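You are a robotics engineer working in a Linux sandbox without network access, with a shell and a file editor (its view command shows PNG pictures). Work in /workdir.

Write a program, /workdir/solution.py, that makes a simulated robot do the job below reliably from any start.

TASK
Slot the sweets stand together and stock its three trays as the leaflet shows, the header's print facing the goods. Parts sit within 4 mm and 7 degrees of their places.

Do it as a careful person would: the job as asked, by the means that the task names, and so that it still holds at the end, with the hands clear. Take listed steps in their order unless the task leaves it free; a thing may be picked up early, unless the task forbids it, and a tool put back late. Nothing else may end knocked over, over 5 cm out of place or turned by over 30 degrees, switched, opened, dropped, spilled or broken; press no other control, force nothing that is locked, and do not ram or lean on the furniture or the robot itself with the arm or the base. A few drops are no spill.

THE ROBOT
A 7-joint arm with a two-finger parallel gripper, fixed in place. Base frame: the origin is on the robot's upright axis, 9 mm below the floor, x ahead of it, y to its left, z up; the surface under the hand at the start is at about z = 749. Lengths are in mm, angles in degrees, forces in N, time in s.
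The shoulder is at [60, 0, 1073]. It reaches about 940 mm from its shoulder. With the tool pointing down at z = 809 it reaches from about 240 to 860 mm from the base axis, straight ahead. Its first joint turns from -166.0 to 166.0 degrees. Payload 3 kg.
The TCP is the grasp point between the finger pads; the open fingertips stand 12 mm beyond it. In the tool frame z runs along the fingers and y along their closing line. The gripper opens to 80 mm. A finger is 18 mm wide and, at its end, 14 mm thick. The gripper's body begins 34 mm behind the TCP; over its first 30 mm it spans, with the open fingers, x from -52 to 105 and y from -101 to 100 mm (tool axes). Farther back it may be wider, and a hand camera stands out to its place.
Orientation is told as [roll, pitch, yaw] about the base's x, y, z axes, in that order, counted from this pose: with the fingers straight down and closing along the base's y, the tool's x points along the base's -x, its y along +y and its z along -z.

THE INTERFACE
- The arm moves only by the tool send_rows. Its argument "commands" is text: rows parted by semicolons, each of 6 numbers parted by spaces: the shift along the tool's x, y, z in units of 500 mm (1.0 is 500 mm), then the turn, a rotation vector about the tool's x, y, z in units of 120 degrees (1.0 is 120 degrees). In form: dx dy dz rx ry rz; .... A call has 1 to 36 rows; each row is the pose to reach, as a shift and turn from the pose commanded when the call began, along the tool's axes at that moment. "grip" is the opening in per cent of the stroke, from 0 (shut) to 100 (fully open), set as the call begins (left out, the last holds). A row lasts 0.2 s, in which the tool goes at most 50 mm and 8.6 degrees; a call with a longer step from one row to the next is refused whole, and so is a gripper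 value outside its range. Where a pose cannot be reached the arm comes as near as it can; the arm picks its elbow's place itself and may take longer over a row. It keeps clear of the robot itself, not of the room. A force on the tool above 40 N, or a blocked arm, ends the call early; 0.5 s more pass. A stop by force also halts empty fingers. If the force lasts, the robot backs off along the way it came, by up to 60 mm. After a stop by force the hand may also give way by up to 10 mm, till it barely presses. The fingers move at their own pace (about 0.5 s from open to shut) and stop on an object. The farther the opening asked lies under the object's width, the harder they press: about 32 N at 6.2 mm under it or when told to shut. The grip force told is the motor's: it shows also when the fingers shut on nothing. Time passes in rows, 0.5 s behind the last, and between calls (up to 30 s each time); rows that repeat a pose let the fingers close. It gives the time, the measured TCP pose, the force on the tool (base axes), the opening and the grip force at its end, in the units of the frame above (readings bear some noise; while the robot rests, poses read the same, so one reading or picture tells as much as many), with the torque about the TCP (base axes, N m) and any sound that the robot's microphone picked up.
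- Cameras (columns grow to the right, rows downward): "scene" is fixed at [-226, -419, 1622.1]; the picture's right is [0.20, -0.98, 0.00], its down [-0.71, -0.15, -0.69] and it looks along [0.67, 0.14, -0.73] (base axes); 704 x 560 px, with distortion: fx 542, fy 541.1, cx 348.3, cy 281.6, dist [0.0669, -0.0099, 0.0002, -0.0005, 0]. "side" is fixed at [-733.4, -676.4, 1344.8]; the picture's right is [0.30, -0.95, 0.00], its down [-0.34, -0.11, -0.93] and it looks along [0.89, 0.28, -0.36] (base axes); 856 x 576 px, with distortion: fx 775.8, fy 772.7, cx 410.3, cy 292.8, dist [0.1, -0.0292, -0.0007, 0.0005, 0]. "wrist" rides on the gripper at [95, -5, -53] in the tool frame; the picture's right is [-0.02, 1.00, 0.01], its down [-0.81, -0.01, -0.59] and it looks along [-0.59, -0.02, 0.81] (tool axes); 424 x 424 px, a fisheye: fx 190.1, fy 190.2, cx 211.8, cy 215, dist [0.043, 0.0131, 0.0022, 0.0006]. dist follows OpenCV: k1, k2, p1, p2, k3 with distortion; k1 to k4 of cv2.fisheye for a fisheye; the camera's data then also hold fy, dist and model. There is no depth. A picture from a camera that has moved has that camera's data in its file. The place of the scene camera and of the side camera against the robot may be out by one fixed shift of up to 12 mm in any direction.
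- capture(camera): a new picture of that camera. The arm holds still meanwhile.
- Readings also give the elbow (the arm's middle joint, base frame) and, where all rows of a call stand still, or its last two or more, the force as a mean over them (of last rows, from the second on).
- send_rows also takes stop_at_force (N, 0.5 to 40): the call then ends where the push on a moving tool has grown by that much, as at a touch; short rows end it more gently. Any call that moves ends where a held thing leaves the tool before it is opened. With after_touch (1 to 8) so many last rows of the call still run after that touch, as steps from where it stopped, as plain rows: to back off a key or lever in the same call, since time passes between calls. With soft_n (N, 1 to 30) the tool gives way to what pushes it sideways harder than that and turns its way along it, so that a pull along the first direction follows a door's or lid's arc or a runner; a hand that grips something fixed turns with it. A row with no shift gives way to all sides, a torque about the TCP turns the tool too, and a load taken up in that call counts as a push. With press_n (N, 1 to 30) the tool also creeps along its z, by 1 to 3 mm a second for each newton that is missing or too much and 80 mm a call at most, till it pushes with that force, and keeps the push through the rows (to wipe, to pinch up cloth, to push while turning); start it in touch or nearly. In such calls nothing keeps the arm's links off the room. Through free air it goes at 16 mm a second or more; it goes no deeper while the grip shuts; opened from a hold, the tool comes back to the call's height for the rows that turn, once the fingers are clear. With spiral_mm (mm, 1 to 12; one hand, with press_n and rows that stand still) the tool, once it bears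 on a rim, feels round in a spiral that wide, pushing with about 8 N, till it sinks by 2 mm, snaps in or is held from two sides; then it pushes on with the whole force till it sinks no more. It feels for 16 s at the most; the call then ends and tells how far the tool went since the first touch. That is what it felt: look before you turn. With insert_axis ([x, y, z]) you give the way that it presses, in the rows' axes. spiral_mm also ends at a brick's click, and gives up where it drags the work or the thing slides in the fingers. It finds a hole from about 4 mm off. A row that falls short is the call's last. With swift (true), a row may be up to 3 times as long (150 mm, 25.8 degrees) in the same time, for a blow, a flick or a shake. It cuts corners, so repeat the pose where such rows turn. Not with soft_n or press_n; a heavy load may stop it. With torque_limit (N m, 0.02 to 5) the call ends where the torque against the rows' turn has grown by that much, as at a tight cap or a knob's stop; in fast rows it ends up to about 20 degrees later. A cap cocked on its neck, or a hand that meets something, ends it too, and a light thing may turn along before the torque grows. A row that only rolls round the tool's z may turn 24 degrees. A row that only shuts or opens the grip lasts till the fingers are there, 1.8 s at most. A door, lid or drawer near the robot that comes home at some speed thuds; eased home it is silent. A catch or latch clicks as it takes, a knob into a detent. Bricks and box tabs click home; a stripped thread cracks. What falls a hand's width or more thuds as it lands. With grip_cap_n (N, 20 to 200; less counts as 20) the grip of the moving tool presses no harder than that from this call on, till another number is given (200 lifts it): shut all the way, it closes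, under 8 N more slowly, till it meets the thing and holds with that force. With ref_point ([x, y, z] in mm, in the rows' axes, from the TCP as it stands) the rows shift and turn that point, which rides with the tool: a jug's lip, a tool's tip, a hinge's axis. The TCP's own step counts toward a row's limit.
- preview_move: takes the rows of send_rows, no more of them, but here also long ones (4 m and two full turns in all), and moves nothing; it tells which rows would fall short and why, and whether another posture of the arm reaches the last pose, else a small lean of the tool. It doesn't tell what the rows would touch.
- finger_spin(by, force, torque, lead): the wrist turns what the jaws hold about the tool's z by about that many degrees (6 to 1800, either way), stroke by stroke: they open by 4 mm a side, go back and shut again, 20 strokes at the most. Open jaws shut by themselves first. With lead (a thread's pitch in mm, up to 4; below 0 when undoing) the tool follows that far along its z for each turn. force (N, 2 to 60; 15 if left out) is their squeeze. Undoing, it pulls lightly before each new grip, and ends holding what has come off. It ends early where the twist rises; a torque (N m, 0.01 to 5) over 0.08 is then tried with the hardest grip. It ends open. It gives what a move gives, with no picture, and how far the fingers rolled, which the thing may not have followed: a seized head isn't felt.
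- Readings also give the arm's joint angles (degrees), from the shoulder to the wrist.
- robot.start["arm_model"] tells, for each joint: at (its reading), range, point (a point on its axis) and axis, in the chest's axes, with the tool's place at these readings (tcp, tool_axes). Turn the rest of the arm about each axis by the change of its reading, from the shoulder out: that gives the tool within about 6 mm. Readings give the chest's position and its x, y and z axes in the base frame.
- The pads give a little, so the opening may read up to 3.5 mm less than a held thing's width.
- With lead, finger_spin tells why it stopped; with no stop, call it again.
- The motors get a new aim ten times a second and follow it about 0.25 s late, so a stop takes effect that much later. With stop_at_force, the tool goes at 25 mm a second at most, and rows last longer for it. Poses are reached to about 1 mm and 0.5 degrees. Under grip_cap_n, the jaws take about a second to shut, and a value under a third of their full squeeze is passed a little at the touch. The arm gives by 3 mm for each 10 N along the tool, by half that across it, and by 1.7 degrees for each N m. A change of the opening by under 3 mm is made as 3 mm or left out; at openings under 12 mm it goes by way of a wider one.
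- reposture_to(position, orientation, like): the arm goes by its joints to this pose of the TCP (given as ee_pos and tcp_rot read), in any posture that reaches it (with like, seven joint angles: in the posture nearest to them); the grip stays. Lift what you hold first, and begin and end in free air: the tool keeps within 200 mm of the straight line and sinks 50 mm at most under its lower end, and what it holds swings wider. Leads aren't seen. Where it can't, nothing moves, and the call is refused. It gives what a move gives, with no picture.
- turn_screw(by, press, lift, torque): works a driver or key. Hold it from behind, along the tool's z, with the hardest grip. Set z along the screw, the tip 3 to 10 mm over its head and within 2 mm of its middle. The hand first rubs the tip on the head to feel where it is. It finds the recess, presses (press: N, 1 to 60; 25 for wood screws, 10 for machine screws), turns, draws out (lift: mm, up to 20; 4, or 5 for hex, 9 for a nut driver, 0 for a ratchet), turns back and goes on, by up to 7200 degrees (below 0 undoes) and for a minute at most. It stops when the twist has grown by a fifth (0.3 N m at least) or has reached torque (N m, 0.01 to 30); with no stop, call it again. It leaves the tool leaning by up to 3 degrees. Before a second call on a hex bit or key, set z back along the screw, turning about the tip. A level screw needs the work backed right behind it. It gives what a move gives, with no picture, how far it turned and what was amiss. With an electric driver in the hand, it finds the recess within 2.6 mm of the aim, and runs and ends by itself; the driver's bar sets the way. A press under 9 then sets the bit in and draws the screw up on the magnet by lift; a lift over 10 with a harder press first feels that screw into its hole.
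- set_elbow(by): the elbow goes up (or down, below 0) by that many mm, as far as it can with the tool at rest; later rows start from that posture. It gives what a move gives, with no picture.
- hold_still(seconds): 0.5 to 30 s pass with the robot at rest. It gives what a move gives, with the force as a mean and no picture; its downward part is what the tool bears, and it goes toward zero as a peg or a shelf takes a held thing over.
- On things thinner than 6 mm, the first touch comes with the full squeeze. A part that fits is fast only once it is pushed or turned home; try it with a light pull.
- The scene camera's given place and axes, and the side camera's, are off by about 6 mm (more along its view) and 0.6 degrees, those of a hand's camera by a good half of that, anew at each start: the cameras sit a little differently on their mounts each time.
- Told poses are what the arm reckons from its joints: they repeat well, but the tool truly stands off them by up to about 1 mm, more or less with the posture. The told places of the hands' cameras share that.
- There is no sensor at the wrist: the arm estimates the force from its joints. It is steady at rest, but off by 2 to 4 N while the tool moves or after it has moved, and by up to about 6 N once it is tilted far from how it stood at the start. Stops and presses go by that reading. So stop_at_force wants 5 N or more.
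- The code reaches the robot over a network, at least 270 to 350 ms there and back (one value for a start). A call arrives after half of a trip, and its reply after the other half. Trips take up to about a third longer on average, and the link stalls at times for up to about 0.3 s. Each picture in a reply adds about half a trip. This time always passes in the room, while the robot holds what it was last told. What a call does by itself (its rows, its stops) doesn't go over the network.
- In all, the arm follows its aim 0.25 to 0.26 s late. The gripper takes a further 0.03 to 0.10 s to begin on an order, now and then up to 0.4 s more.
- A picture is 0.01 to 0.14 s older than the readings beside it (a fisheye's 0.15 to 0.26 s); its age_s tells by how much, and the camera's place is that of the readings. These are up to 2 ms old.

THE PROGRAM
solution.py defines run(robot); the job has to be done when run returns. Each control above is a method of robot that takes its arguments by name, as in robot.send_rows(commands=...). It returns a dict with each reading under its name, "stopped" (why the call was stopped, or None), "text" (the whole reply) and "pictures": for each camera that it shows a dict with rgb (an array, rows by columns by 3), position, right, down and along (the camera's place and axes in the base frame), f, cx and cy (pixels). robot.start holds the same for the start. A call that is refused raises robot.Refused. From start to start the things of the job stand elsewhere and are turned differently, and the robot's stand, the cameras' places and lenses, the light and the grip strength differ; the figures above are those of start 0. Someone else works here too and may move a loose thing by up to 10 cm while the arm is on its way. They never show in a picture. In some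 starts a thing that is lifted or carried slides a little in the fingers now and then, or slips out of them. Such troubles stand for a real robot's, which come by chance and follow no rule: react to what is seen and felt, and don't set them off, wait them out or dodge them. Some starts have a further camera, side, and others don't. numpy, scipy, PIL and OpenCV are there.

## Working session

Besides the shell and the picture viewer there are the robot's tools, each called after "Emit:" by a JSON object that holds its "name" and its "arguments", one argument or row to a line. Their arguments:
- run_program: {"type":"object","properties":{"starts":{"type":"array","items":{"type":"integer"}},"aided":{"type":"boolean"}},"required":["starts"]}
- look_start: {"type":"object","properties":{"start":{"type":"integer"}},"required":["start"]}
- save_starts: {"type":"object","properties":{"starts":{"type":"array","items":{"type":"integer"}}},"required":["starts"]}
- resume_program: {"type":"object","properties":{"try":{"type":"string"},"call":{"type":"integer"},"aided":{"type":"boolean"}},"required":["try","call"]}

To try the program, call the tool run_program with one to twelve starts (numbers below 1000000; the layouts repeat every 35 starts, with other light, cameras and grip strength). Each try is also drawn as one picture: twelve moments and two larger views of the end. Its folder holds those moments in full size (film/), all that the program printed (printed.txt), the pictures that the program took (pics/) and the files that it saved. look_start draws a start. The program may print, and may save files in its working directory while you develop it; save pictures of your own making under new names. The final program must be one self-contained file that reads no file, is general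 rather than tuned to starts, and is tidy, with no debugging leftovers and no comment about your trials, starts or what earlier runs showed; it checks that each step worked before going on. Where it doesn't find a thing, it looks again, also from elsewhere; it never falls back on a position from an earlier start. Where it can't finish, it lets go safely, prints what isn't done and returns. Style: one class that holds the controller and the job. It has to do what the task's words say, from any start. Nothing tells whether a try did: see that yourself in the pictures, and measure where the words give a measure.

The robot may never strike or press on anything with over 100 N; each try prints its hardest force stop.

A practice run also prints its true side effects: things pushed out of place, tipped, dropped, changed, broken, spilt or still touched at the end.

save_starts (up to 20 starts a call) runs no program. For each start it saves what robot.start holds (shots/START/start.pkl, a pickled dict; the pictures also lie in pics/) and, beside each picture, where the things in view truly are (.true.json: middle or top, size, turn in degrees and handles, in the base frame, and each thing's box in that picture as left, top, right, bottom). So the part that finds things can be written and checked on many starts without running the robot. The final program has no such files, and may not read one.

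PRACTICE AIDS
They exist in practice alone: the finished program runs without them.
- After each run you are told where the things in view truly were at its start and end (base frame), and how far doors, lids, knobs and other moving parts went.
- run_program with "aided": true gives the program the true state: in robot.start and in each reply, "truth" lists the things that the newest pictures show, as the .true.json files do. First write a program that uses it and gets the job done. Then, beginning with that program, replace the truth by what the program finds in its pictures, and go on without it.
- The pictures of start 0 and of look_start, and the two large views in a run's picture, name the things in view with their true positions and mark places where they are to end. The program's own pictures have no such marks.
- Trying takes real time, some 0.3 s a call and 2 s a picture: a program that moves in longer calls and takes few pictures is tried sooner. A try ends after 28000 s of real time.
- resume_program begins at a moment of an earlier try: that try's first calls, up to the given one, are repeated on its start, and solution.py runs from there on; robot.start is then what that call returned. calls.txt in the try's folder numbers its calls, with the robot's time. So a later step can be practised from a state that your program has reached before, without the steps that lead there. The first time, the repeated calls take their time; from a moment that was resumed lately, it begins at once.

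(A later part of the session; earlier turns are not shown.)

```bash
cd /workdir && sed -n 1420,1720p solution.py
```

```text
            if taking + putting < bound:
                best = Record(part=part, cost=way.cost + taking + putting, hold=turn(first * Z) @ pose, width=width,
                              twin=turn((last - first) * Z), opening=opening, release=release, rise=rise,
                              start=start, goal=goal, seat=None)
        return best

    def presses(self, reliefs, places):
        """The tool poses in which shut fingers can press on one of the places, the best first."""
        ways = [(way.cost + self.access(reliefs, shift(z=2) @ place @ way.pose, 0, [12])[0], place @ way.pose)
                for place in places for way in PRESSES]
        return [pose for cost, pose in sorted(ways, key=lambda one: one[0]) if cost < np.inf]

    # -------------------------------------------------------------------------------- handling

    def feel(self, goal):
        """Goes slowly to a pose unless the arm touches something; one stop by force may be noise."""
        arrived = self.slide(self.stepped(goal), step=5, stop_at_force=9)
        if not arrived and "blocked" not in self.reading["text"]:
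            arrived = self.slide(self.stepped(goal), step=5, stop_at_force=9)
        if not arrived:
            self.thwarted.append(goal)
        return arrived

    def pick(self, plan):
        """Looks from above whether a part and its neighbours are still there, and grasps it."""
        part = plan.part
        self.set_fingers(plan.opening)
        grasp = part.pose @ plan.hold
        high = self.overlap(self.relief(TRAVEL_MARGIN, floor=GOODS_HEIGHT), self.bulk(grasp, plan.opening))
        for height in (high, HOVER) if high > HOVER + 25 else (max(high, HOVER),):
            above = self.posed(self.within_reach(self.stance(shift(z=height) @ part.pose @ plan.hold)))
            if height < high:
                self.slide(above)
            else:
                self.travel(above)
            view = self.look()
            if (self.strays([view], part.pose[:3, 3], 160)
                    or self.fit_resting(part, [view], HANDLING[part.shape].rest) < 0.5
                    or norm((part.pose @ plan.hold - grasp)[:3, 3]) > 6):
                raise Setback(f"things have moved round the {part.name}")
        self.grasp(plan)

    def grasp(self, plan):
        part = plan.part
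        if not self.feel(part.pose @ plan.hold):
            raise Setback(f"something is in the way of the {part.name}")
        self.set_fingers(0, grip_cap_n=HANDLING[part.shape].squeeze)
        if abs(self.reading["width"] - plan.width) > min(4, plan.width / 2):
            self.set_fingers(plan.opening)
            raise Setback(f"the fingers missed the {part.name}")
        slip = amount(inv(self.tool) @ part.pose @ plan.hold) * [1, 0, 1, 0, 1, 0]
        self.held, self.grip, self.task = part, motion(slip) @ inv(plan.hold), plan
        plan.start, part.pose, part.seat = part.pose, self.tool @ self.grip, None

    def sight_held(self, view):
        """Fits the held part: close to how it was gripped, unless it has plainly slid since."""
        part = self.held
        frame = shift(*self.tool[:3, 3]) @ turn((heading(self.tool[:3, 1]) - 90) * Z)
        gripped = part.pose = self.tool @ self.grip
        firm, = self.fit([[part]], [view], (0.3, 0.25, 0.5 if part.shape is BOARD else 0.05, 0.1, 0.2, 0.1), (3, 2, 2), frame)
        best, pose = firm + HANDLING[part.shape].doubt, part.pose
        for sag, angle in [(0, a) for a in (0, 2.5, -2.5, 5, -5, 8, -8)] + [(z, 0) for z in (5, 10, 15, 20)]:
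            part.pose = about(frame, shift(z=-sag) @ turn(angle * Y)) @ gripped
            quality = self.fit([[part]], [view], (0, 0.25, 4, 0.1, 4, 0.1), WIDE, frame)[0] - 0.05 * bool(sag)
            if quality > best:
                best, pose, self.grip = quality, part.pose, inv(self.tool) @ part.pose
        part.pose = pose

    def holds_tray(self):
        return self.held is not None and self.held.name in TRAYS

    def fit_stand(self, views):
        """Fits the stand. A held tray hides most of it, so it then counts as turned only if that is plain."""
        stand = self.stand()
        if not self.showing(stand, views, 60):
            return
        if self.holds_tray():
            firm, = self.fit([stand], views, (0.4, 0.4, 0.3, 0, 0, 0), NEAR)
            poses = [part.pose for part in stand]
            free, = self.fit([stand], views, (1, 1, 0.3, 0, 0, 0.5), NEAR)
            if free < firm + 0.06:
                set_poses(stand, poses)
            found = max(firm, free) > 0.55
        else:
            found = any(self.fit([stand], views, (3, 3, 0.3, 0, 0, 1), reaches)[0] > least
                        for reaches, least in ((NEAR, 0.75), (WIDE, 0.5)))
        if not found:
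            raise Setback("the stand has moved")

    def sight(self, support):
        """Sees in one picture where the held part is and where it is to go."""
        view = self.look()
        self.sight_held(view)
        self.fit_stand([view])
        if support.shape not in (BASE, BOARD):
            self.fit([[support]], [view], HANDLING[support.shape].play, (3, 2, 2))

    def release(self, opening):
        self.held = None
        self.set_fingers(opening)
        self.slide(shift(z=HOVER) @ self.tool, step=8)

    def support(self, model, place):
        """The part of the stand that bears a part at a place on the base."""
        return min((part for part in self.stand() if part.shape is BEARERS[model]),
                   key=lambda part: norm(part.seat[:3, 3] - place))

    def entries(self, plan):
        """The held part's gates, with the parts that they lead into, and its tipped pose on the
        base. Of a tray, the end away from the camera goes first; of the header, which turns easily
        in the fingers, the end nearer to them."""
        how, seat = HANDLING[plan.part.shape], plan.seat
        lopsided = plan.part.shape is HEADER and abs(plan.hold[1, 3]) > 15
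        flip = turn(180 * Z * (plan.hold[1, 3] < 0 if lopsided else plan.hold[1, 0] > 0.5))
        entries = []
        for gate in how.gates:
            point = carried(flip, gate.point) * self.scale
            place = carried(self.offset(z=gate.rim) @ seat @ plan.twin, point)
            support = self.support(plan.part.shape, place)
            entries.append(Record(gate=gate, point=point, support=support, nudges=iter(gate.nudges),
                                  rim=carried(inv(support.seat), place)))
        return entries, seat @ plan.twin @ about(flip, turn(how.tip))

    def gap(self, entry):
        """The way from a gate's point on the held part to its rim."""
        return carried(entry.support.pose, entry.rim) - carried(self.held.pose, entry.point)

    def passed(self, entry):
        return self.gap(entry)[2] > entry.gate.depth / 2

    def enter(self, entry, tipped):
        """One try to pass a gate. The arm gives where the part meets the rim; it is then lifted again."""
        part, axes = self.held, self.base.pose[:2, :2]
        nudge = next(entry.nudges, None)
        if nudge is None:
            self.thwarted.append(self.base.pose @ self.task.seat @ self.task.twin @ self.task.hold)
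            raise Setback(f"the {part.name} does not go in")
        point = carried(inv(self.tool) @ part.pose, entry.point)
        goal = self.tool if tipped is None else self.base.pose @ tipped @ inv(part.pose) @ self.tool
        target = carried(entry.support.pose, entry.rim) + [*axes @ nudge, 2.5]
        above = self.stepped(shift(*target - carried(goal, point)) @ goal, point, (axes / entry.gate.slack).T,
                             0.01 if tipped is None else (0.5, 0.5, 0.3))
        stroke = entry.gate.depth + 2.5
        path = [about(self.base.pose, shift(*way)) @ above for way in [*entry.gate.sway, -stroke * Z]]
        arrived = self.slide(above, above, *path, step=2.1, stop_at_force=2 * entry.gate.depth)
        if not self.passed(entry):
            self.slide(shift(z=stroke + 1 if arrived else round(self.gap(entry)[2] + 4)) @ self.tool)

    def thread(self, plan, entries, tipped):
        """Takes the held part through its gates. The header may turn in the fingers where it meets a rim."""
        part = plan.part
        while not all(map(self.passed, entries)):
            self.sight(entries[0].support)
            entry = next((entry for entry in entries if not self.passed(entry)), entries[-1])
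            if entry in entries[2:] and norm(amount(self.grip @ plan.hold)[2:]) > 8:
                self.regrip(plan, entries)
            steady = entry in entries[1:][-1:] and norm(amount(inv(self.base.pose @ tipped) @ part.pose)[3]) < 1
            self.enter(entry, None if steady else tipped)
            if entry in entries[3:] and self.passed(entry):
                self.sight_held(self.look())

    def regrip(self, plan, entries):
        """Lets the header sink onto the posts, round which its notches are, and takes it anew."""
        part = plan.part
        sunk = shift(z=min(0, *[self.gap(entry)[2] for entry in entries])) @ part.pose
        if better := self.plan(part, self.base.pose @ plan.seat, sunk):
            self.release(plan.opening)
            part.pose, plan.hold = sunk, better.hold
            self.travel(shift(z=HOVER) @ sunk @ plan.hold)
            self.grasp(plan)
            self.sight(entries[0].support)

    def insert(self, plan):
        """Takes the held part to its seat, through one gate after the other, and lets go."""
        part, seat = plan.part, plan.seat
        entries, tipped = self.entries(plan)
        rim = entries[0].gate.rim * self.scale + 2.1 * norm(HANDLING[part.shape].tip)

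        def over(height):
            return shift(z=height) @ self.base.pose @ tipped @ inv(part.pose) @ self.tool

        ahead = about(self.base.pose, shift(0 if part.name in GOODS else -8))
        points = carried(self.sized(ahead @ self.base.pose @ tipped), skin(part.shape.boxes, 4))
        high = max(rim + 8, self.overlap(self.relief(6, part), points)) + 12
        self.travel(ahead @ over(high))
        self.sight(entries[0].support)
        self.slide(self.stepped(over(high)))
        if not self.feel(over(rim + 4)):
            raise Setback(f"something is in the place of the {part.name}")
        self.thread(plan, entries, tipped)

        level = self.base.pose @ seat @ plan.twin
        level[:2, 3] = part.pose[:2, 3]
        height = plan.rise + 2 if plan.rise else -1.5 if part.name in GOODS else -3
        for force in (10, 22):
            goal = shift(z=height) @ level @ inv(part.pose) @ self.tool
            if len(entries) == 1:
                goal = shift(z=round((goal - self.tool)[2, 3])) @ self.tool
            if (self.slide(self.stepped(goal, (inv(self.tool) @ part.pose)[:3, 3]), step=2, stop_at_force=force)
                    or (part.pose - level)[2, 3] < plan.rise + 1):
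                break
        if (part.pose - level)[2, 3] > max(height + 1.5, 3):
            self.sight_held(self.look())
            ends = carried(self.sized(part.pose), part.shape.size * [[0.5, 0.5, 0], [-0.5, -0.5, 0]])
            low, high = np.sort(ends[:, 2] - level[2, 3]) / (entries[-1].gate.rim * self.scale)
            if low > 0.5 if part.shape is BOARD else high > 0.75:
                raise Setback(f"the {part.name} has caught on the rim")
        self.release(plan.release)
        part.pose, part.seat = level @ inv(plan.twin), seat
        if part.name in GOODS and self.open_steps():
            self.check_seats([part], [self.look()])
            if part.seat is seat:
                return
            part.pose, part.seat = self.base.pose @ seat, seat
        if part.shape is BOARD:
            self.press_home(part, seat)
        else:
            self.inspect()
        self.straighten()
        if part.seat is None:
            raise Setback(f"the {part.name} does not sit right")

    def press_home(self, board, seat):
        """Presses with shut fingers on a board's front tab, which the tight slot holds back, and then
        on whichever end is seen to stand high, unless that lies on the slot's rim. The seam between
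        the fingers crosses the board, so that the fingertips bear on its whole thickness."""
        for force in (25, 30, 35):
            place = board.pose @ (self.offset(POST, 0, 180) if board.pose[2, 0] > 0.01 else self.offset(-68, 0, 40))
            poses = self.presses([self.relief(margin) for margin in (1, 7, 14)], [place])
            for pose in sorted(poses, key=lambda pose: abs(pose[:3, 1] @ place[:3, 1]) > 0.75)[:1]:
                self.travel(shift(z=30) @ pose)
                self.set_fingers(0)
                self.slide(pose, shift(z=-4) @ self.base.pose @ seat @ inv(board.pose) @ pose, step=3, stop_at_force=force)
                self.slide(shift(z=30) @ self.tool, step=3)
            board.pose, board.seat = self.base.pose @ seat, seat
            self.inspect()
            if board.seat is seat or norm((board.pose - self.base.pose @ seat)[:2, 3]) > 4:
                return

    def check_seats(self, parts, views):
        """Fits parts of the stand in and over their seats; those that are not in them lose their seat."""
        self.fit_stand(views)
        bearers = [BEARERS[part.shape] for part in self.stand()[1:]]
        for part in parts:
            seated = self.fit_resting(part, views, HANDLING[part.shape].play)
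            if part.shape in bearers:
                continue
            fits = [(seated + 0.1, part.pose), self.fit_askew(part, views)]
            quality, part.pose = max(fits, key=lambda one: one[0])
            error = carried(inv(self.base.pose @ part.seat), part.pose[:3, 3])
            highest = abs(error[2]) + abs(part.pose[2, :2]) @ part.shape.size[:2] / 2
            if quality < 0.55 or norm(error[:2]) > 7 or highest > 3.5 + 2.5 * (part.name in GOODS) or norm(tilt(part.pose[:3, 2])) > 5:
                part.seat = None
            else:
                part.pose = fits[0][1]

    def inspect(self):
        """Looks at the stand from above each of its sides and checks all that is in it."""
        views = []
        for y in SIDES:
            target = carried(self.sized(self.base.pose), [20, 0.8 * y, 90])
            twist = self.stance(shift(*target - self.base.pose[:3, 3]) @ self.base.pose @ FINGERS_DOWN)[5]
            views.append(self.look_from(self.vantage(target, 270, np.clip(twist, -90, 180))))
        self.fit_stand(views)
        self.fit([[self.base]], views, ON_TABLE, (3, 2, 2))
        self.check_seats(self.stand()[1:], views)
        for part in self.stand():
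            if part.shape is HEADER and self.print_side(views, part) < -0.3:
                part.pose, part.seat = part.pose @ turn(180 * Z), None

    def straighten(self):
        """The boards have play in the base, so they may lean. Draws them upright: one by one while
        they are bare, and later by the header."""
        frame = self.stand()[1:]
        bare = all(part.shape is BOARD for part in frame)
        for part in 2 * [part for part in frame if bare or part.shape is HEADER]:
            seat, plan = part.seat, self.plan(part, part.pose)
            if seat is None or plan is None:
                continue
            lean = ((inv(self.base.pose) @ part.pose - seat) @ plan.hold)[1, 3]
            if abs(lean) > 1.8:
                self.pick(plan)
                part.seat = seat
                self.slide(self.stepped(about(self.base.pose, shift(y=-lean)) @ self.tool), step=1, stop_at_force=15)
                self.release(plan.opening)
                part.pose = self.base.pose @ seat
                self.inspect()

    def set_down(self, plan):
        """Puts the held part on the table."""
        def over(height):
            return shift(z=plan.rise + height) @ plan.goal @ plan.twin @ inv(self.held.pose) @ self.tool

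        self.travel(over(20))
        self.sight_held(self.look())
        self.slide(over(15), over(-3), step=2, stop_at_force=8)
        self.release(plan.release)
        plan.part.pose = plan.goal @ plan.twin

    def distance(self, places, parts, behind=False):
        """How far places on the table are from parts and, if asked, from what lies behind them for the arm."""
```

```bash
cd /workdir && sed -n 1720,1975p solution.py
```

```text
        """How far places on the table are from parts and, if asked, from what lies behind them for the arm."""
        ground = np.vstack([carried(self.sized(p.pose), skin(p.shape.boxes, 15)) - self.shoulder for p in parts])[:, :2]
        if behind:
            ground = np.vstack([factor * ground for factor in np.linspace(1, 1.6, 7)])
        return cKDTree(ground).query(places - self.shoulder[:2])[0]

    def room(self, places, part):
        """How much room a part would have at places on the table. The hand needs more of it at and
        behind the stand and the leaflet."""
        return np.minimum(self.distance(places, [other for other in self.parts if other is not part]),
                          self.distance(places, [self.base, self.leaflet], behind=True) - 80)

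    def free_spots(self, part):
        """Upright poses on the table with room round them."""
        grid = self.shoulder[:2] + [radius * turn(bearing * Z)[:2, 0]
                                    for radius in range(380, 720, 20) for bearing in range(-120, 120, 2)]
        grid = grid[self.area.find_simplex(grid) >= 0]
        room = self.room(grid, part).clip(None, part.shape.size.max() / 2 + 90)
        order = np.argsort(norm(grid - part.pose[:2, 3], axis=1) / 30 - room)
        return [shift(*grid[k], self.table) @ turn(yaw * Z) for k in order[:12:4] for yaw in range(0, 180, 30)]

    def move_aside(self, part, goal=None):
        """Stands a part on a free spot, and on one from which it can be taken to its goal, if given.
        What lies so that the hand cannot stand it up is first laid down another way round."""
        spots = self.free_spots(part) if self.plan(part, part.pose) else []
        stages = [(spot, goal) for spot in spots]
        if part.name in GOODS + BOARDS and not upright(part.pose):
            fall = max((pose @ turn(a * Z) for pose, _ in falls(part.shape) for a in (0, 180)),
                       key=lambda pose: pose[2, :3] @ part.pose[2, :3])
            stages += [(spot @ turn(a * Z) @ self.scaled(fall), spot @ turn(heading(fall[:2, 1]) * Z - 90 * Z))
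                       for spot in spots for a in (0, 180)]
        relief, points = self.relief(5, part), skin(part.shape.boxes, 8)
        for spot, after in stages:
            if (self.overlap(relief, carried(self.sized(spot), points)) < relief.margin + 1
                    and (after is None or self.plan(part, after, spot)) and (plan := self.plan(part, spot))):
                self.pick(plan)
                self.set_down(plan)
                self.moved_aside.append(part)
                return True
        return False

    def draw_out(self, part):
        """Draws fallen goods that the hand cannot get round toward the open, with its fingertips on them."""
        points = carried(self.sized(part.pose), skin(part.shape.boxes, 6))
        top = shift(*points.mean(0)[:2], points[:, 2].max()) @ turn(heading(part.pose[:3, 2]) * Z)
        reliefs = [self.relief(margin, part) for margin in (1, 3, 7)]
        draws, end = [], part.shape.size[2] / 3
        for pose, angle in itertools.product(self.presses(reliefs, [top @ shift(x) for x in (0, end, -end)])[:24:3],
                                             range(0, 360, 20)):
            for length in range(10, 300, 10):
                way = shift(*length * (top @ turn(angle * Z))[:3, 0])
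                if (self.overlap(reliefs[0], carried(way, points)) > 8 and length > 10
                        or self.access(reliefs[:1], way @ pose, 0, [12])[0] == np.inf
                        or self.area.find_simplex((way @ top)[:2, 3]) < 0):
                    break
                rolling = part.shape.round * abs(np.sin(np.radians(angle)))
                draws += [(length * (0.1 + rolling), pose, way)] * (length > 20)
        if draws:
            room = self.room(np.array([(way @ top)[:2, 3] for *_, way in draws]), part).clip(None, 60)
            _, pose, way = draws[np.argmax(room - [cost for cost, *_ in draws])]
            self.set_fingers(0)
            self.travel(shift(z=20) @ pose)
            self.slide(shift(z=-2) @ pose, step=2, stop_at_force=12)
            self.slide(way @ shift(z=-1.5) @ pose, step=5, stop_at_force=20)
            self.slide(shift(z=HOVER) @ self.tool, step=8)
            self.parts.remove(part)
            self.take_stock(self.tool[:3, 3])
        return bool(draws)

    def effort(self, group, change):
        """What it would cost to put up the stand if the rack were moved."""
        known, total = self.parts, 0
        moved = [new_part(part.name, change @ part.pose) for part in group]
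        self.parts = [part for part in known if part not in group] + moved
        for name, seat in self.open_frame():
            plans = [] if name in LOOSE or total > HOPELESS else self.plans(name, seat)
            total += 0 if name in LOOSE else plans[0].cost if plans else HOPELESS
            self.parts.remove(plans[0].part if plans else self.spare(name)[0])
            self.parts.append(new_part(name, self.base.pose @ seat, seat))
        self.parts = known
        return total

    def draw_rack(self):
        """Draws the rack by one of its parts, if a part in it is hard to reach. It stays near its home,
        the place where it would stand without this."""
        group, home = self.group_of(self.rack), self.rack.pose @ self.rack_home
        centre = shift(*home[:3, 3])
        inward = heading(self.shoulder - centre[:3, 3])
        plans = [plan for part in group[1:] if (plan := self.plan(part, part.pose))]
        bound, best = self.effort(group, np.eye(4)) - 22, None
        for (pull, aside), angle in itertools.product(
                [(0, 0), (20, 0), (38, 0), (38, 45), (38, -45)], (0, -11, 11, -22, 22)):
            change = (shift(*pull * turn((inward + aside) * Z)[:3, 0]) @ about(centre, turn(angle * Z))
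                      @ home @ inv(self.rack.pose))
            cost = pull / 8 + abs(angle) / 4
            if plans and cost + 20 < bound and not any(
                    self.clash(new_part(part.name, change @ part.pose), other, -8)
                    for part in group for other in self.parts if other not in group):
                cost += self.effort(group, change)
                if cost < bound:
                    bound, best = cost, change
        if best is not None:
            plan = min(plans, key=lambda plan: plan.cost)
            self.pick(plan)
            poses = [best @ part.pose for part in group]
            self.feel(shift(z=2) @ best @ self.tool)
            self.release(plan.opening)
            set_poses(group, poses)
            self.rack_home = inv(self.rack.pose) @ home
            self.take_stock(self.rack.pose[:3, 3])
        return best is not None

    # --------------------------------------------------------------------------------- the job

    def list_steps(self):
        """The leaflet's steps; each has the names and seats of the parts that it adds."""
        self.steps = [[("side board", self.offset(0, y, SLOT_FLOOR)) for y in SIDES[::-1]]]
        self.steps += [[(tier.tray, self.offset(tier.x, 0, SLOT_FLOOR + tier.z))] for tier in TIERS]
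        self.steps += [[("header", self.offset(POST, 0, SLOT_FLOOR + 130))]]
        self.steps += [[(name, self.offset(tier.x, y, SLOT_FLOOR + tier.z + POCKET_FLOOR))
                        for name, y in zip(stock, tier.pockets)] for tier, stock in zip(TIERS, self.stock)]

    def open_steps(self):
        steps = [[(name, seat) for name, seat in step if not any(part.seat is seat for part in self.parts)]
                 for step in self.steps]
        return [step for step in steps if step]

    def open_frame(self):
        """The open seats of the stand's own parts."""
        return [(name, seat) for step in self.open_steps() for name, seat in step if name not in GOODS]

    def spare(self, name):
        return [part for part in self.parts if part.name == name and part.seat is None]

    def plans(self, name, seat):
        """The ways to fill a seat, the best first. No other goods may lie over it."""
        over = new_part(name, shift(z=20) @ self.base.pose @ seat)
        covering = {part for other in set(GOODS) for part in self.spare(other) if self.clash(part, over, 2)}
        plans = [plan for part in self.spare(name) if covering <= {part} and (plan := self.plan(part, self.base.pose @ seat))]
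        return sorted(plans, key=lambda plan: plan.cost)

    def clear_surroundings(self):
        """Moves those goods away that would be behind the header, or else hard to get at, once the stand is up."""
        coming = [new_part(name, self.base.pose @ seat) for name, seat in self.open_frame()]
        for part in [part for part in self.parts if coming and part.name in GOODS]:
            if part not in self.moved_aside and norm((part.pose - self.base.pose)[:2, 3]) < 400:
                known, self.parts = self.parts, [self.leaflet, *self.stand(), *coming]
                plan = self.plan(part, part.pose)
                self.parts = known
                if plan is None or plan.cost > 26 or self.distance(part.pose[:2, 3], coming[-1:], behind=True) < 55:
                    self.move_aside(part)

    def add_part(self, step):
        """Puts in one of the parts of a step, or makes it possible to. Goods that have fallen onto
        the stand are taken off first."""
        if any(self.move_aside(part) for name in set(GOODS) for part in self.spare(name)
               if self.centre(part)[2] > self.table + 50 and not upright(part.pose)):
            return
        for name, seat in step:
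            for plan in self.plans(name, seat)[:1]:
                plan.seat = seat
                self.pick(plan)
                self.slide(shift(z=25) @ self.tool, step=6)
                self.insert(plan)
                return
        for name, seat in step:
            if any(self.move_aside(part, self.base.pose @ seat) for part in self.spare(name)
                   if name != "header" and part not in self.group_of(self.rack)):
                return
        if step[0][0] not in LOOSE and self.draw_rack():
            return
        wanted = [part for name, _ in step for part in self.spare(name)]
        beside = [(norm((part.pose - other.pose)[:2, 3]) - other.shape.size[1] / 2, part)
                  for other in wanted for name in set(LOOSE) for part in self.spare(name)
                  if part not in wanted + self.moved_aside[-3:]]
        if not (any(far < 130 and self.move_aside(part) for far, part in sorted(beside, key=lambda one: one[0]))
                or any(self.draw_out(part) for part in wanted if not upright(part.pose) and part.pose[2, 3] < self.table + 40)):
            raise Setback(f"cannot get hold of the {step[0][0]}")

    def recover(self):
        """Finds things again after a setback, and puts down what the hand still holds. A tray is
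        put down first, as it is in the camera's way."""
        place, part = self.tool[:3, 3], self.held
        self.slide(shift(z=25) @ self.tool, step=4)
        if self.holds_tray():
            self.put_back()
        self.take_stock(place)
        if self.held and self.task.seat is None:
            self.set_down(self.task)
        elif part and part.name in SLOTTED:
            self.insert(self.task)
        elif part:
            self.put_back()
            self.inspect()
            self.straighten()

    def put_back(self):
        """Puts what the hand holds back where it was. Trays and goods that did not stand on the
        table go to a free spot."""
        if self.held:
            plan = self.task
            plan.goal, plan.twin, plan.release, plan.rise = plan.start, np.eye(4), plan.opening, 0
            if self.held.name in LOOSE and plan.start[2, 3] > self.table + 3:
                reliefs = [self.relief(1, self.held)]
                plan.goal = min((spot @ turn(a * Z) for spot in self.free_spots(self.held) for a in (0, 180)),
                                key=lambda spot: self.access(reliefs, spot @ plan.hold, plan.width, [10]))
            self.set_down(plan)

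    def advance(self):
        """Does the next piece of the job."""
        if not self.steps:
            self.survey()
        if self.missing(SLOTTED):
            raise Setback("cannot find the " + " and the ".join(self.missing(SLOTTED)))
        if len(self.group_of(self.rack)) == 4:
            self.draw_rack()
        self.clear_surroundings()
        self.add_part(self.open_steps()[:self.passed_over + 1][-1])

    def build(self):
        """Goes on till all is in its place. When many tries in a row have brought nothing, it passes
        on to the next tray's goods, or gives up if the stand itself is not done."""
        most, tries, work = 0, 0, self.advance
        while (self.open_steps() or not self.steps) and tries < 10:
            try:
                work()
                work = self.advance
            except (Setback, self.robot.Refused) as setback:
                print(f"Setback: {setback}")
                work = self.recover if self.steps else self.advance
            most, tries = (len(self.stand()), 0) if len(self.stand()) > most else (most, tries + 1)
            if tries == 10 and len(self.open_steps()) > self.passed_over + 1 and not self.open_frame():
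                self.passed_over, tries = self.passed_over + 1, 0

    def leave(self):
        """Empties the hand and takes it clear of the work."""
        for work in (self.put_back, lambda: self.held and self.release(self.task.opening),
                     lambda: self.travel(self.rest_pose())):
            with contextlib.suppress(Setback, self.robot.Refused):
                work()

    def run(self):
        try:
            self.build()
        finally:
            self.leave()
            left = [name for step in self.open_steps() for name, _ in step] if self.steps else ["everything"]
            print("Not done: " + ", ".join(left) if left else "The stand is built and stocked.")


def run(robot):
    SweetsStand(robot).run()
```

```bash
cd /workdir && cmp final.py solution.py && cp final.py /tmp/final_069.py && (nohup sh -c 'for i in $(seq 1 1200); do echo $(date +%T) $(free -m | sed -n 2p); sleep 3; done' > /tmp/mem.log 2>&1 &) ; echo ok
```

```text
ok
```

Emit:
{"name": "run_program", "arguments": {
  "starts": [284,285,286,287,288,289,290,291,292,293]
}}

```text
start 284: the program ran to its end; ended at 1271 s after 522 calls; force stops 0; side effects: none; picture: runs/069_start284/film.png
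truly, at the start (base frame, mm): side board middle [171.0, 747.0, 841.0], turned 39.0 degrees; side board middle [198.0, 769.0, 841.0], turned 39.0 degrees; white stand tray middle [68.0, 642.0, 757.0], turned -42.0 degrees; mint gum pack middle [640.0, 468.0, 776.0], turned -127.0 degrees; mint gum pack middle [369.0, 145.0, 776.0], turned -47.0 degrees; lemon drop pack middle [739.0, 251.0, 776.0], turned 76.0 degrees; cherry drop pack middle [613.0, -26.0, 776.0], turned -87.0 degrees; cherry drop pack middle [568.0, 182.0, 776.0], turned -40.0 degrees; black stand tray middle [47.0, 557.0, 757.0], turned -46.0 degrees; hazelnut tube middle [190.0, 421.0, 784.0], turned -11.0 degrees; peanut tube middle [428.0, 147.0, 784.0], turned 109.0 degrees; raisin tube middle [625.0, 262.0, 784.0], turned -79.0 degrees; peanut tube middle [645.0, 109.0, 784.0], turned -127.0 degrees; hazelnut tube middle [778.0, 152.0, 784.0], turned 139.0 degrees; brown stand tray middle [115.0, 708.0, 757.0], turned -46.0 degrees; rose delight pack middle [485.0, 300.0, 783.0], turned 148.0 degrees
truly, at the end (base frame, mm): side board middle [413.0, 371.0, 840.0], turned -82.0 degrees; side board middle [379.0, 612.0, 840.0], turned -82.0 degrees; white stand tray middle [331.0, 482.0, 786.0], turned -82.0 degrees; mint gum pack middle [319.0, 570.0, 811.0], turned -82.0 degrees; mint gum pack middle [325.0, 527.0, 811.0], turned 99.0 degrees; lemon drop pack middle [331.0, 482.0, 811.0], turned 98.0 degrees; cherry drop pack middle [343.0, 393.0, 811.0], turned 98.0 degrees; cherry drop pack middle [337.0, 437.0, 811.0], turned 98.0 degrees; black stand tray middle [383.0, 490.0, 816.0], turned -82.0 degrees; hazelnut tube middle [395.0, 401.0, 849.0], turned 158.0 degrees; peanut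 tube middle [389.0, 445.0, 849.0], turned 137.0 degrees; raisin tube middle [382.0, 490.0, 849.0], turned -61.0 degrees; peanut tube middle [377.0, 534.0, 849.0], turned -79.0 degrees; hazelnut tube middle [370.0, 578.0, 849.0], turned 156.0 degrees; brown stand tray middle [434.0, 497.0, 846.0], turned -82.0 degrees; rose delight pack middle [446.0, 414.0, 878.0], turned 98.0 degrees
The stand is built and stocked.

start 285: the program ran to its end; ended at 1260 s after 532 calls; force stops 0; side effects: none; picture: runs/069_start285/film.png
truly, at the start (base frame, mm): side board middle [651.0, 311.0, 828.0], turned -18.0 degrees; side board middle [683.0, 301.0, 828.0], turned -18.0 degrees; white stand tray middle [601.0, 341.0, 747.0], turned 72.0 degrees; mint gum pack middle [339.0, 142.0, 765.0], turned -129.0 degrees; mint gum pack middle [325.0, -333.0, 765.0], turned 64.0 degrees; lemon drop pack middle [385.0, -353.0, 765.0], turned -102.0 degrees; cherry drop pack middle [316.0, 59.0, 765.0], turned 17.0 degrees; cherry drop pack middle [246.0, -307.0, 765.0], turned 39.0 degrees; black stand tray middle [393.0, 344.0, 747.0], turned 70.0 degrees; hazelnut tube middle [301.0, -268.0, 773.0], turned 106.0 degrees; peanut tube middle [598.0, -250.0, 773.0], turned -41.0 degrees; raisin tube middle [529.0, -275.0, 773.0], turned -55.0 degrees; peanut tube middle [565.0, -309.0, 773.0], turned -115.0 degrees; hazelnut tube middle [299.0, 4.0, 773.0], turned 113.0 degrees; brown stand tray middle [484.0, 350.0, 747.0], turned 71.0 degrees; rose delight pack middle [243.0, -431.0, 773.0], turned -56.0 degrees
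truly, at the end (base frame, mm): side board middle [518.0, -81.0, 827.0], turned -89.0 degrees; side board middle [515.0, 153.0, 827.0], turned -89.0 degrees; white stand tray middle [453.0, 35.0, 776.0], turned 91.0 degrees; mint gum pack middle [452.0, 79.0, 799.0], turned -89.0 degrees; mint gum pack middle [452.0, 121.0, 799.0], turned 91.0 degrees; lemon drop pack middle [453.0, 34.0, 799.0], turned 90.0 degrees; cherry drop pack middle [454.0, -52.0, 799.0], turned 91.0 degrees; cherry drop pack middle [453.0, -9.0, 799.0], turned 90.0 degrees; black stand tray middle [503.0, 35.0, 804.0], turned 91.0 degrees; hazelnut tube middle [501.0, 122.0, 836.0], turned 166.0 degrees; peanut tube middle [503.0, -7.0, 836.0], turned -60.0 degrees; raisin tube middle [503.0, 34.0, 836.0], turned 16.0 degrees; peanut tube middle [502.0, 79.0, 836.0], turned -125.0 degrees; hazelnut tube middle [504.0, -52.0, 836.0], turned -17.0 degrees; brown stand tray middle [553.0, 36.0, 833.0], turned 91.0 degrees; rose delight pack middle [553.0, 117.0, 864.0], turned -89.0 degrees
Setback: something is in the place of the side board
The stand is built and stocked.

start 286: the program ran to its end; ended at 1497 s after 587 calls; force stops 0; side effects: none; picture: runs/069_start286/film.png
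truly, at the start (base frame, mm): side board middle [704.0, 232.0, 833.0], turned -10.0 degrees; side board middle [737.0, 227.0, 833.0], turned -10.0 degrees; white stand tray middle [598.0, 371.0, 752.0], turned -96.0 degrees; mint gum pack middle [376.0, 190.0, 771.0], turned 158.0 degrees; mint gum pack middle [364.0, -211.0, 771.0], turned -87.0 degrees; lemon drop pack middle [669.0, -156.0, 771.0], turned -117.0 degrees; cherry drop pack middle [425.0, -256.0, 771.0], turned -75.0 degrees; cherry drop pack middle [537.0, -171.0, 771.0], turned 101.0 degrees; black stand tray middle [370.0, 435.0, 752.0], turned -87.0 degrees; hazelnut tube middle [676.0, -410.0, 779.0], turned 15.0 degrees; peanut tube middle [716.0, -54.0, 779.0], turned 165.0 degrees; raisin tube middle [454.0, -185.0, 779.0], turned 133.0 degrees; peanut tube middle [400.0, -406.0, 779.0], turned 154.0 degrees; hazelnut tube middle [371.0, -500.0, 779.0], turned 168.0 degrees; brown stand tray middle [479.0, 391.0, 752.0], turned 101.0 degrees; rose delight pack middle [395.0, 3.0, 778.0], turned 114.0 degrees
truly, at the end (base frame, mm): side board middle [549.0, 161.0, 832.0], turned 97.0 degrees; side board middle [576.0, -70.0, 832.0], turned 97.0 degrees; white stand tray middle [625.0, 53.0, 781.0], turned -83.0 degrees; mint gum pack middle [629.0, 10.0, 804.0], turned 97.0 degrees; mint gum pack middle [636.0, -32.0, 804.0], turned -83.0 degrees; lemon drop pack middle [625.0, 52.0, 804.0], turned -83.0 degrees; cherry drop pack middle [621.0, 95.0, 804.0], turned 96.0 degrees; cherry drop pack middle [614.0, 139.0, 804.0], turned -84.0 degrees; black stand tray middle [576.0, 47.0, 810.0], turned 97.0 degrees; hazelnut tube middle [566.0, 132.0, 840.0], turned -78.0 degrees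; peanut tube middle [571.0, 90.0, 840.0], turned 123.0 degrees; raisin tube middle [576.0, 47.0, 840.0], turned 129.0 degrees; peanut tube middle [581.0, 5.0, 840.0], turned -99.0 degrees; hazelnut tube middle [585.0, -38.0, 841.0], turned 25.0 degrees; brown stand tray middle [527.0, 41.0, 838.0], turned -83.0 degrees; rose delight pack middle [537.0, -39.0, 869.0], turned 97.0 degrees
Setback: something is in the way of the cherry pack
The stand is built and stocked.

start 287: the program ran to its end; ended at 1386 s after 494 calls; force stops 0; side effects: st foot tipped; st foot on the floor; st side0 on the floor; st side1 on the floor; st white on the floor; st black on the floor; picture: runs/069_start287/film.png
truly, at the start (base frame, mm): side board middle [527.0, 504.0, 837.0], turned -2.0 degrees; side board middle [560.0, 503.0, 837.0], turned -2.0 degrees; white stand tray middle [431.0, 545.0, 758.0], turned -77.0 degrees; mint gum pack middle [351.0, 242.0, 776.0], turned 130.0 degrees; mint gum pack middle [657.0, 161.0, 776.0], turned 111.0 degrees; lemon drop pack middle [447.0, -51.0, 776.0], turned 173.0 degrees; cherry drop pack middle [731.0, -90.0, 776.0], turned -8.0 degrees; cherry drop pack middle [528.0, -61.0, 776.0], turned -33.0 degrees; black stand tray middle [281.0, 469.0, 758.0], turned -67.0 degrees; hazelnut tube middle [531.0, -223.0, 783.0], turned -112.0 degrees; peanut tube middle [369.0, -99.0, 783.0], turned 80.0 degrees; raisin tube middle [535.0, -125.0, 783.0], turned 100.0 degrees; peanut tube middle [655.0, 30.0, 783.0], turned -6.0 degrees; hazelnut tube middle [477.0, -315.0, 783.0], turned 71.0 degrees; brown stand tray middle [355.0, 474.0, 758.0], turned -65.0 degrees; rose delight pack middle [670.0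, -46.0, 783.0], turned -59.0 degrees
truly, at the end (base frame, mm): side board middle [25.0, 811.0, 35.0], turned 106.0 degrees; side board middle [100.0, 597.0, 31.0], turned 108.0 degrees; white stand tray middle [-152.0, 679.0, 20.0], turned 171.0 degrees; mint gum pack middle [351.0, 242.0, 776.0], turned 130.0 degrees; mint gum pack middle [636.0, -166.0, 776.0], turned 90.0 degrees; lemon drop pack middle [447.0, -51.0, 776.0], turned 173.0 degrees; cherry drop pack middle [731.0, -90.0, 776.0], turned -8.0 degrees; cherry drop pack middle [528.0, -61.0, 776.0], turned -33.0 degrees; black stand tray middle [-29.0, 707.0, 18.0], turned 127.0 degrees; hazelnut tube middle [531.0, -223.0, 783.0], turned -112.0 degrees; peanut tube middle [369.0, -99.0, 783.0], turned 80.0 degrees; raisin tube middle [535.0, -125.0, 783.0], turned 100.0 degrees; peanut tube middle [655.0, 30.0, 783.0], turned -6.0 degrees; hazelnut tube middle [477.0, -315.0, 783.0], turned 71.0 degrees; brown stand tray middle [-1.0, 830.0, 30.0], turned 69.0 degrees; rose delight pack middle [670.0, -46.0, 783.0], turned -59.0 degrees
Setback: things have moved round the header
Setback: things have moved round the header
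Setback: the fingers missed the header
Setback: the stand has moved
Setback: the header slipped out
Setback: cannot find the stand
Setback: cannot find the stand
Not done: header, mint pack, mint pack, lemon pack, cherry pack, cherry pack, hazelnut tube, peanut tube, raisin tube, peanut tube, hazelnut tube, rose pack, pistachio pack, pistachio pack, rose pack

start 288: the program ran to its end; ended at 1416 s after 604 calls; force stops 0; side effects: none; picture: runs/069_start288/film.png
truly, at the start (base frame, mm): side board middle [725.0, 313.0, 833.0], turned -31.0 degrees; side board middle [755.0, 295.0, 833.0], turned -31.0 degrees; white stand tray middle [421.0, 431.0, 748.0], turned -69.0 degrees; mint gum pack middle [682.0, -230.0, 768.0], turned -135.0 degrees; mint gum pack middle [592.0, -454.0, 768.0], turned 45.0 degrees; lemon drop pack middle [732.0, -64.0, 768.0], turned 133.0 degrees; cherry drop pack middle [489.0, -200.0, 768.0], turned -98.0 degrees; cherry drop pack middle [763.0, -10.0, 768.0], turned 140.0 degrees; black stand tray middle [322.0, 370.0, 748.0], turned -81.0 degrees; hazelnut tube middle [568.0, -139.0, 776.0], turned 168.0 degrees; peanut tube middle [561.0, -196.0, 776.0], turned 52.0 degrees; raisin tube middle [433.0, -301.0, 776.0], turned 80.0 degrees; peanut tube middle [527.0, -317.0, 776.0], turned -15.0 degrees; hazelnut tube middle [406.0, 138.0, 776.0], turned 178.0 degrees; brown stand tray middle [517.0, 408.0, 748.0], turned -62.0 degrees; rose delight pack middle [673.0, -144.0, 775.0], turned 176.0 degrees
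truly, at the end (base frame, mm): side board middle [574.0, -44.0, 832.0], turned -84.0 degrees; side board middle [551.0, 198.0, 832.0], turned -84.0 degrees; white stand tray middle [497.0, 71.0, 778.0], turned -84.0 degrees; mint gum pack middle [494.0, 115.0, 803.0], turned -85.0 degrees; mint gum pack middle [488.0, 161.0, 803.0], turned 95.0 degrees; lemon drop pack middle [497.0, 70.0, 803.0], turned -84.0 degrees; cherry drop pack middle [507.0, -18.0, 803.0], turned -85.0 degrees; cherry drop pack middle [502.0, 27.0, 803.0], turned 96.0 degrees; black stand tray middle [549.0, 75.0, 808.0], turned -85.0 degrees; hazelnut tube middle [557.0, -13.0, 841.0], turned 123.0 degrees; peanut tube middle [553.0, 31.0, 841.0], turned 67.0 degrees; raisin tube middle [548.0, 75.0, 841.0], turned 166.0 degrees; peanut tube middle [545.0, 120.0, 841.0], turned 90.0 degrees; hazelnut tube middle [541.0, 164.0, 841.0], turned 174.0 degrees; brown stand tray middle [600.0, 81.0, 838.0], turned -84.0 degrees; rose delight pack middle [592.0, 164.0, 870.0], turned 96.0 degrees
The stand is built and stocked.

start 289: the program ran to its end; ended at 1359 s after 557 calls; force stops 0; side effects: none; picture: runs/069_start289/film.png
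truly, at the start (base frame, mm): side board middle [305.0, 758.0, 836.0], turned 44.0 degrees; side board middle [330.0, 783.0, 836.0], turned 44.0 degrees; white stand tray middle [210.0, 727.0, 751.0], turned 124.0 degrees; mint gum pack middle [491.0, 255.0, 771.0], turned -19.0 degrees; mint gum pack middle [564.0, 405.0, 771.0], turned -44.0 degrees; lemon drop pack middle [377.0, 175.0, 771.0], turned -140.0 degrees; cherry drop pack middle [509.0, 186.0, 771.0], turned -139.0 degrees; cherry drop pack middle [570.0, 184.0, 771.0], turned 8.0 degrees; black stand tray middle [30.0, 629.0, 751.0], turned 116.0 degrees; hazelnut tube middle [493.0, 67.0, 779.0], turned 180.0 degrees; peanut tube middle [303.0, 193.0, 779.0], turned -135.0 degrees; raisin tube middle [711.0, 186.0, 779.0], turned 155.0 degrees; peanut tube middle [592.0, 29.0, 779.0], turned -163.0 degrees; hazelnut tube middle [422.0, 142.0, 779.0], turned 8.0 degrees; brown stand tray middle [97.0, 669.0, 751.0], turned 115.0 degrees; rose delight pack middle [554.0, 119.0, 778.0], turned 42.0 degrees
truly, at the end (base frame, mm): side board middle [421.0, 344.0, 835.0], turned -67.0 degrees; side board middle [326.0, 568.0, 835.0], turned -67.0 degrees; white stand tray middle [313.0, 431.0, 781.0], turned 113.0 degrees; mint gum pack middle [296.0, 472.0, 806.0], turned 113.0 degrees; mint gum pack middle [278.0, 513.0, 806.0], turned -67.0 degrees; lemon drop pack middle [313.0, 431.0, 806.0], turned -67.0 degrees; cherry drop pack middle [331.0, 390.0, 806.0], turned -67.0 degrees; cherry drop pack middle [349.0, 348.0, 806.0], turned 112.0 degrees; black stand tray middle [361.0, 450.0, 811.0], turned 113.0 degrees; hazelnut tube middle [396.0, 367.0, 843.0], turned -158.0 degrees; peanut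 tube middle [379.0, 408.0, 843.0], turned 68.0 degrees; raisin tube middle [361.0, 451.0, 843.0], turned 148.0 degrees; peanut tube middle [343.0, 492.0, 843.0], turned -101.0 degrees; hazelnut tube middle [327.0, 534.0, 843.0], turned 31.0 degrees; brown stand tray middle [409.0, 470.0, 841.0], turned 113.0 degrees; rose delight pack middle [377.0, 547.0, 873.0], turned -68.0 degrees
Setback: things have moved round the brown tray
The stand is built and stocked.

start 290: the program ran to its end; ended at 1448 s after 617 calls; force stops 0; side effects: none; picture: runs/069_start290/film.png
truly, at the start (base frame, mm): side board middle [703.0, 552.0, 825.0], turned 12.0 degrees; side board middle [735.0, 559.0, 825.0], turned 12.0 degrees; white stand tray middle [410.0, 540.0, 747.0], turned -90.0 degrees; mint gum pack middle [560.0, -180.0, 765.0], turned 156.0 degrees; mint gum pack middle [731.0, -59.0, 765.0], turned -160.0 degrees; lemon drop pack middle [783.0, 126.0, 765.0], turned -91.0 degrees; cherry drop pack middle [636.0, -307.0, 765.0], turned 167.0 degrees; cherry drop pack middle [789.0, -101.0, 765.0], turned 105.0 degrees; black stand tray middle [306.0, 527.0, 747.0], turned -81.0 degrees; hazelnut tube middle [717.0, 334.0, 772.0], turned -175.0 degrees; peanut tube middle [756.0, -196.0, 772.0], turned 48.0 degrees; raisin tube middle [777.0, 61.0, 772.0], turned 1.0 degrees; peanut tube middle [600.0, -118.0, 772.0], turned 83.0 degrees; hazelnut tube middle [542.0, -42.0, 772.0], turned -134.0 degrees; brown stand tray middle [522.0, 586.0, 747.0], turned -81.0 degrees; rose delight pack middle [486.0, 22.0, 772.0], turned 117.0 degrees
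truly, at the end (base frame, mm): side board middle [571.0, 131.0, 824.0], turned -86.0 degrees; side board middle [556.0, 357.0, 824.0], turned -86.0 degrees; white stand tray middle [502.0, 240.0, 775.0], turned -86.0 degrees; mint gum pack middle [499.0, 283.0, 797.0], turned -87.0 degrees; mint gum pack middle [498.0, 325.0, 797.0], turned -86.0 degrees; lemon drop pack middle [502.0, 241.0, 797.0], turned 94.0 degrees; cherry drop pack middle [505.0, 199.0, 797.0], turned -86.0 degrees; cherry drop pack middle [507.0, 156.0, 797.0], turned -86.0 degrees; black stand tray middle [550.0, 244.0, 803.0], turned -86.0 degrees; hazelnut tube middle [545.0, 328.0, 833.0], turned 170.0 degrees; peanut tube middle [548.0, 285.0, 833.0], turned 112.0 degrees; raisin tube middle [551.0, 244.0, 833.0], turned 41.0 degrees; peanut tube middle [553.0, 202.0, 833.0], turned 107.0 degrees; hazelnut tube middle [556.0, 161.0, 833.0], turned -80.0 degrees; brown stand tray middle [599.0, 247.0, 830.0], turned -86.0 degrees; rose delight pack middle [604.0, 169.0, 860.0], turned -86.0 degrees
Setback: the raisin tube slipped out
The stand is built and stocked.

start 291: the program ran to its end; ended at 3944 s after 1553 calls; force stops 0; side effects: none; picture: runs/069_start291/film.png
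truly, at the start (base frame, mm): side board middle [230.0, 793.0, 825.0], turned 46.0 degrees; side board middle [254.0, 818.0, 825.0], turned 46.0 degrees; white stand tray middle [34.0, 590.0, 742.0], turned -36.0 degrees; mint gum pack middle [532.0, 618.0, 761.0], turned 63.0 degrees; mint gum pack middle [811.0, 217.0, 761.0], turned 122.0 degrees; lemon drop pack middle [562.0, 399.0, 761.0], turned -105.0 degrees; cherry drop pack middle [558.0, 103.0, 761.0], turned 170.0 degrees; cherry drop pack middle [337.0, 370.0, 761.0], turned -89.0 degrees; black stand tray middle [141.0, 733.0, 742.0], turned -28.0 degrees; hazelnut tube middle [630.0, 240.0, 769.0], turned 87.0 degrees; peanut tube middle [724.0, 390.0, 769.0], turned -139.0 degrees; raisin tube middle [684.0, 126.0, 769.0], turned 166.0 degrees; peanut tube middle [765.0, 323.0, 769.0], turned -140.0 degrees; hazelnut tube middle [653.0, 73.0, 769.0], turned -85.0 degrees; brown stand tray middle [49.0, 688.0, 742.0], turned 147.0 degrees; rose delight pack middle [535.0, 273.0, 768.0], turned -144.0 degrees
truly, at the end (base frame, mm): side board middle [471.0, 470.0, 824.0], turned -38.0 degrees; side board middle [282.0, 619.0, 824.0], turned -38.0 degrees; white stand tray middle [337.0, 494.0, 771.0], turned -38.0 degrees; mint gum pack middle [267.0, 550.0, 795.0], turned 142.0 degrees; mint gum pack middle [301.0, 521.0, 795.0], turned -38.0 degrees; lemon drop pack middle [337.0, 494.0, 795.0], turned -38.0 degrees; cherry drop pack middle [372.0, 466.0, 795.0], turned -38.0 degrees; cherry drop pack middle [407.0, 439.0, 795.0], turned -38.0 degrees; black stand tray middle [368.0, 534.0, 801.0], turned -38.0 degrees; hazelnut tube middle [298.0, 589.0, 833.0], turned 139.0 degrees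; peanut tube middle [403.0, 507.0, 833.0], turned -159.0 degrees; raisin tube middle [368.0, 534.0, 833.0], turned -113.0 degrees; peanut tube middle [333.0, 562.0, 833.0], turned -68.0 degrees; hazelnut tube middle [437.0, 479.0, 833.0], turned -43.0 degrees; brown stand tray middle [400.0, 574.0, 830.0], turned 142.0 degrees; rose delight pack middle [335.0, 625.0, 862.0], turned 142.0 degrees
Setback: the header does not go in
Setback: the header does not go in
Setback: the header does not go in
Setback: the header does not go in
Setback: the header does not go in
Setback: the header does not go in
Setback: the header does not sit right
Setback: the peanut tube slipped out
Setback: things have moved round the peanut tube
The stand is built and stocked.

start 292: the program ran to its end; ended at 1174 s after 509 calls; force stops 0; side effects: none; picture: runs/069_start292/film.png
truly, at the start (base frame, mm): side board middle [445.0, 588.0, 836.0], turned 23.0 degrees; side board middle [475.0, 601.0, 836.0], turned 23.0 degrees; white stand tray middle [124.0, 419.0, 756.0], turned -55.0 degrees; mint gum pack middle [653.0, 229.0, 775.0], turned 112.0 degrees; mint gum pack middle [527.0, 49.0, 775.0], turned 173.0 degrees; lemon drop pack middle [586.0, 166.0, 775.0], turned -154.0 degrees; cherry drop pack middle [686.0, 110.0, 775.0], turned 93.0 degrees; cherry drop pack middle [657.0, -25.0, 775.0], turned -47.0 degrees; black stand tray middle [211.0, 529.0, 756.0], turned -63.0 degrees; hazelnut tube middle [687.0, -110.0, 782.0], turned 38.0 degrees; peanut tube middle [637.0, 60.0, 782.0], turned -51.0 degrees; raisin tube middle [743.0, -61.0, 782.0], turned 140.0 degrees; peanut tube middle [635.0, 286.0, 782.0], turned -116.0 degrees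; hazelnut tube middle [375.0, 75.0, 782.0], turned 72.0 degrees; brown stand tray middle [256.0, 602.0, 756.0], turned -62.0 degrees; rose delight pack middle [377.0, 138.0, 782.0], turned -146.0 degrees
truly, at the end (base frame, mm): side board middle [495.0, 240.0, 835.0], turned -53.0 degrees; side board middle [356.0, 423.0, 835.0], turned -53.0 degrees; white stand tray middle [377.0, 294.0, 785.0], turned -53.0 degrees; mint gum pack middle [352.0, 328.0, 808.0], turned 127.0 degrees; mint gum pack middle [326.0, 361.0, 808.0], turned 127.0 degrees; lemon drop pack middle [376.0, 293.0, 808.0], turned -53.0 degrees; cherry drop pack middle [429.0, 226.0, 808.0], turned -52.0 degrees; cherry drop pack middle [403.0, 261.0, 808.0], turned -53.0 degrees; black stand tray middle [415.0, 324.0, 813.0], turned -53.0 degrees; hazelnut tube middle [364.0, 392.0, 843.0], turned 96.0 degrees; peanut tube middle [390.0, 357.0, 843.0], turned 16.0 degrees; raisin tube middle [415.0, 325.0, 843.0], turned 149.0 degrees; peanut tube middle [440.0, 290.0, 843.0], turned -179.0 degrees; hazelnut tube middle [466.0, 256.0, 843.0], turned 111.0 degrees; brown stand tray middle [455.0, 354.0, 841.0], turned -53.0 degrees; rose delight pack middle [407.0, 418.0, 871.0], turned 127.0 degrees
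The stand is built and stocked.

start 293: the program ran to its end; ended at 1113 s after 478 calls; force stops 0; side effects: none; picture: runs/069_start293/film.png
truly, at the start (base frame, mm): side board middle [262.0, 674.0, 832.0], turned 47.0 degrees; side board middle [284.0, 698.0, 832.0], turned 47.0 degrees; white stand tray middle [209.0, 626.0, 753.0], turned -44.0 degrees; mint gum pack middle [748.0, 241.0, 771.0], turned -6.0 degrees; mint gum pack middle [520.0, -91.0, 771.0], turned -171.0 degrees; lemon drop pack middle [584.0, 70.0, 771.0], turned -161.0 degrees; cherry drop pack middle [554.0, 115.0, 771.0], turned 25.0 degrees; cherry drop pack middle [636.0, 246.0, 771.0], turned -143.0 degrees; black stand tray middle [73.0, 530.0, 753.0], turned -56.0 degrees; hazelnut tube middle [741.0, 79.0, 778.0], turned 109.0 degrees; peanut tube middle [382.0, 123.0, 778.0], turned -151.0 degrees; raisin tube middle [662.0, 70.0, 778.0], turned 93.0 degrees; peanut tube middle [752.0, 197.0, 778.0], turned -142.0 degrees; hazelnut tube middle [602.0, 355.0, 778.0], turned 33.0 degrees; brown stand tray middle [131.0, 574.0, 753.0], turned -58.0 degrees; rose delight pack middle [827.0, 109.0, 778.0], turned 172.0 degrees
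truly, at the end (base frame, mm): side board middle [491.0, 377.0, 831.0], turned -6.0 degrees; side board middle [264.0, 401.0, 831.0], turned -6.0 degrees; white stand tray middle [371.0, 327.0, 781.0], turned 174.0 degrees; mint gum pack middle [329.0, 332.0, 804.0], turned -6.0 degrees; mint gum pack middle [287.0, 337.0, 804.0], turned -6.0 degrees; lemon drop pack middle [371.0, 328.0, 804.0], turned 173.0 degrees; cherry drop pack middle [454.0, 318.0, 804.0], turned -7.0 degrees; cherry drop pack middle [413.0, 323.0, 804.0], turned 174.0 degrees; black stand tray middle [376.0, 375.0, 809.0], turned 174.0 degrees; hazelnut tube middle [292.0, 384.0, 839.0], turned 164.0 degrees; peanut tube middle [418.0, 371.0, 839.0], turned 54.0 degrees; raisin tube middle [376.0, 375.0, 839.0], turned -134.0 degrees; peanut tube middle [334.0, 380.0, 839.0], turned -119.0 degrees; hazelnut tube middle [459.0, 366.0, 839.0], turned 128.0 degrees; brown stand tray middle [381.0, 424.0, 837.0], turned 174.0 degrees; rose delight pack middle [460.0, 416.0, 867.0], turned 174.0 degrees
The stand is built and stocked.
```

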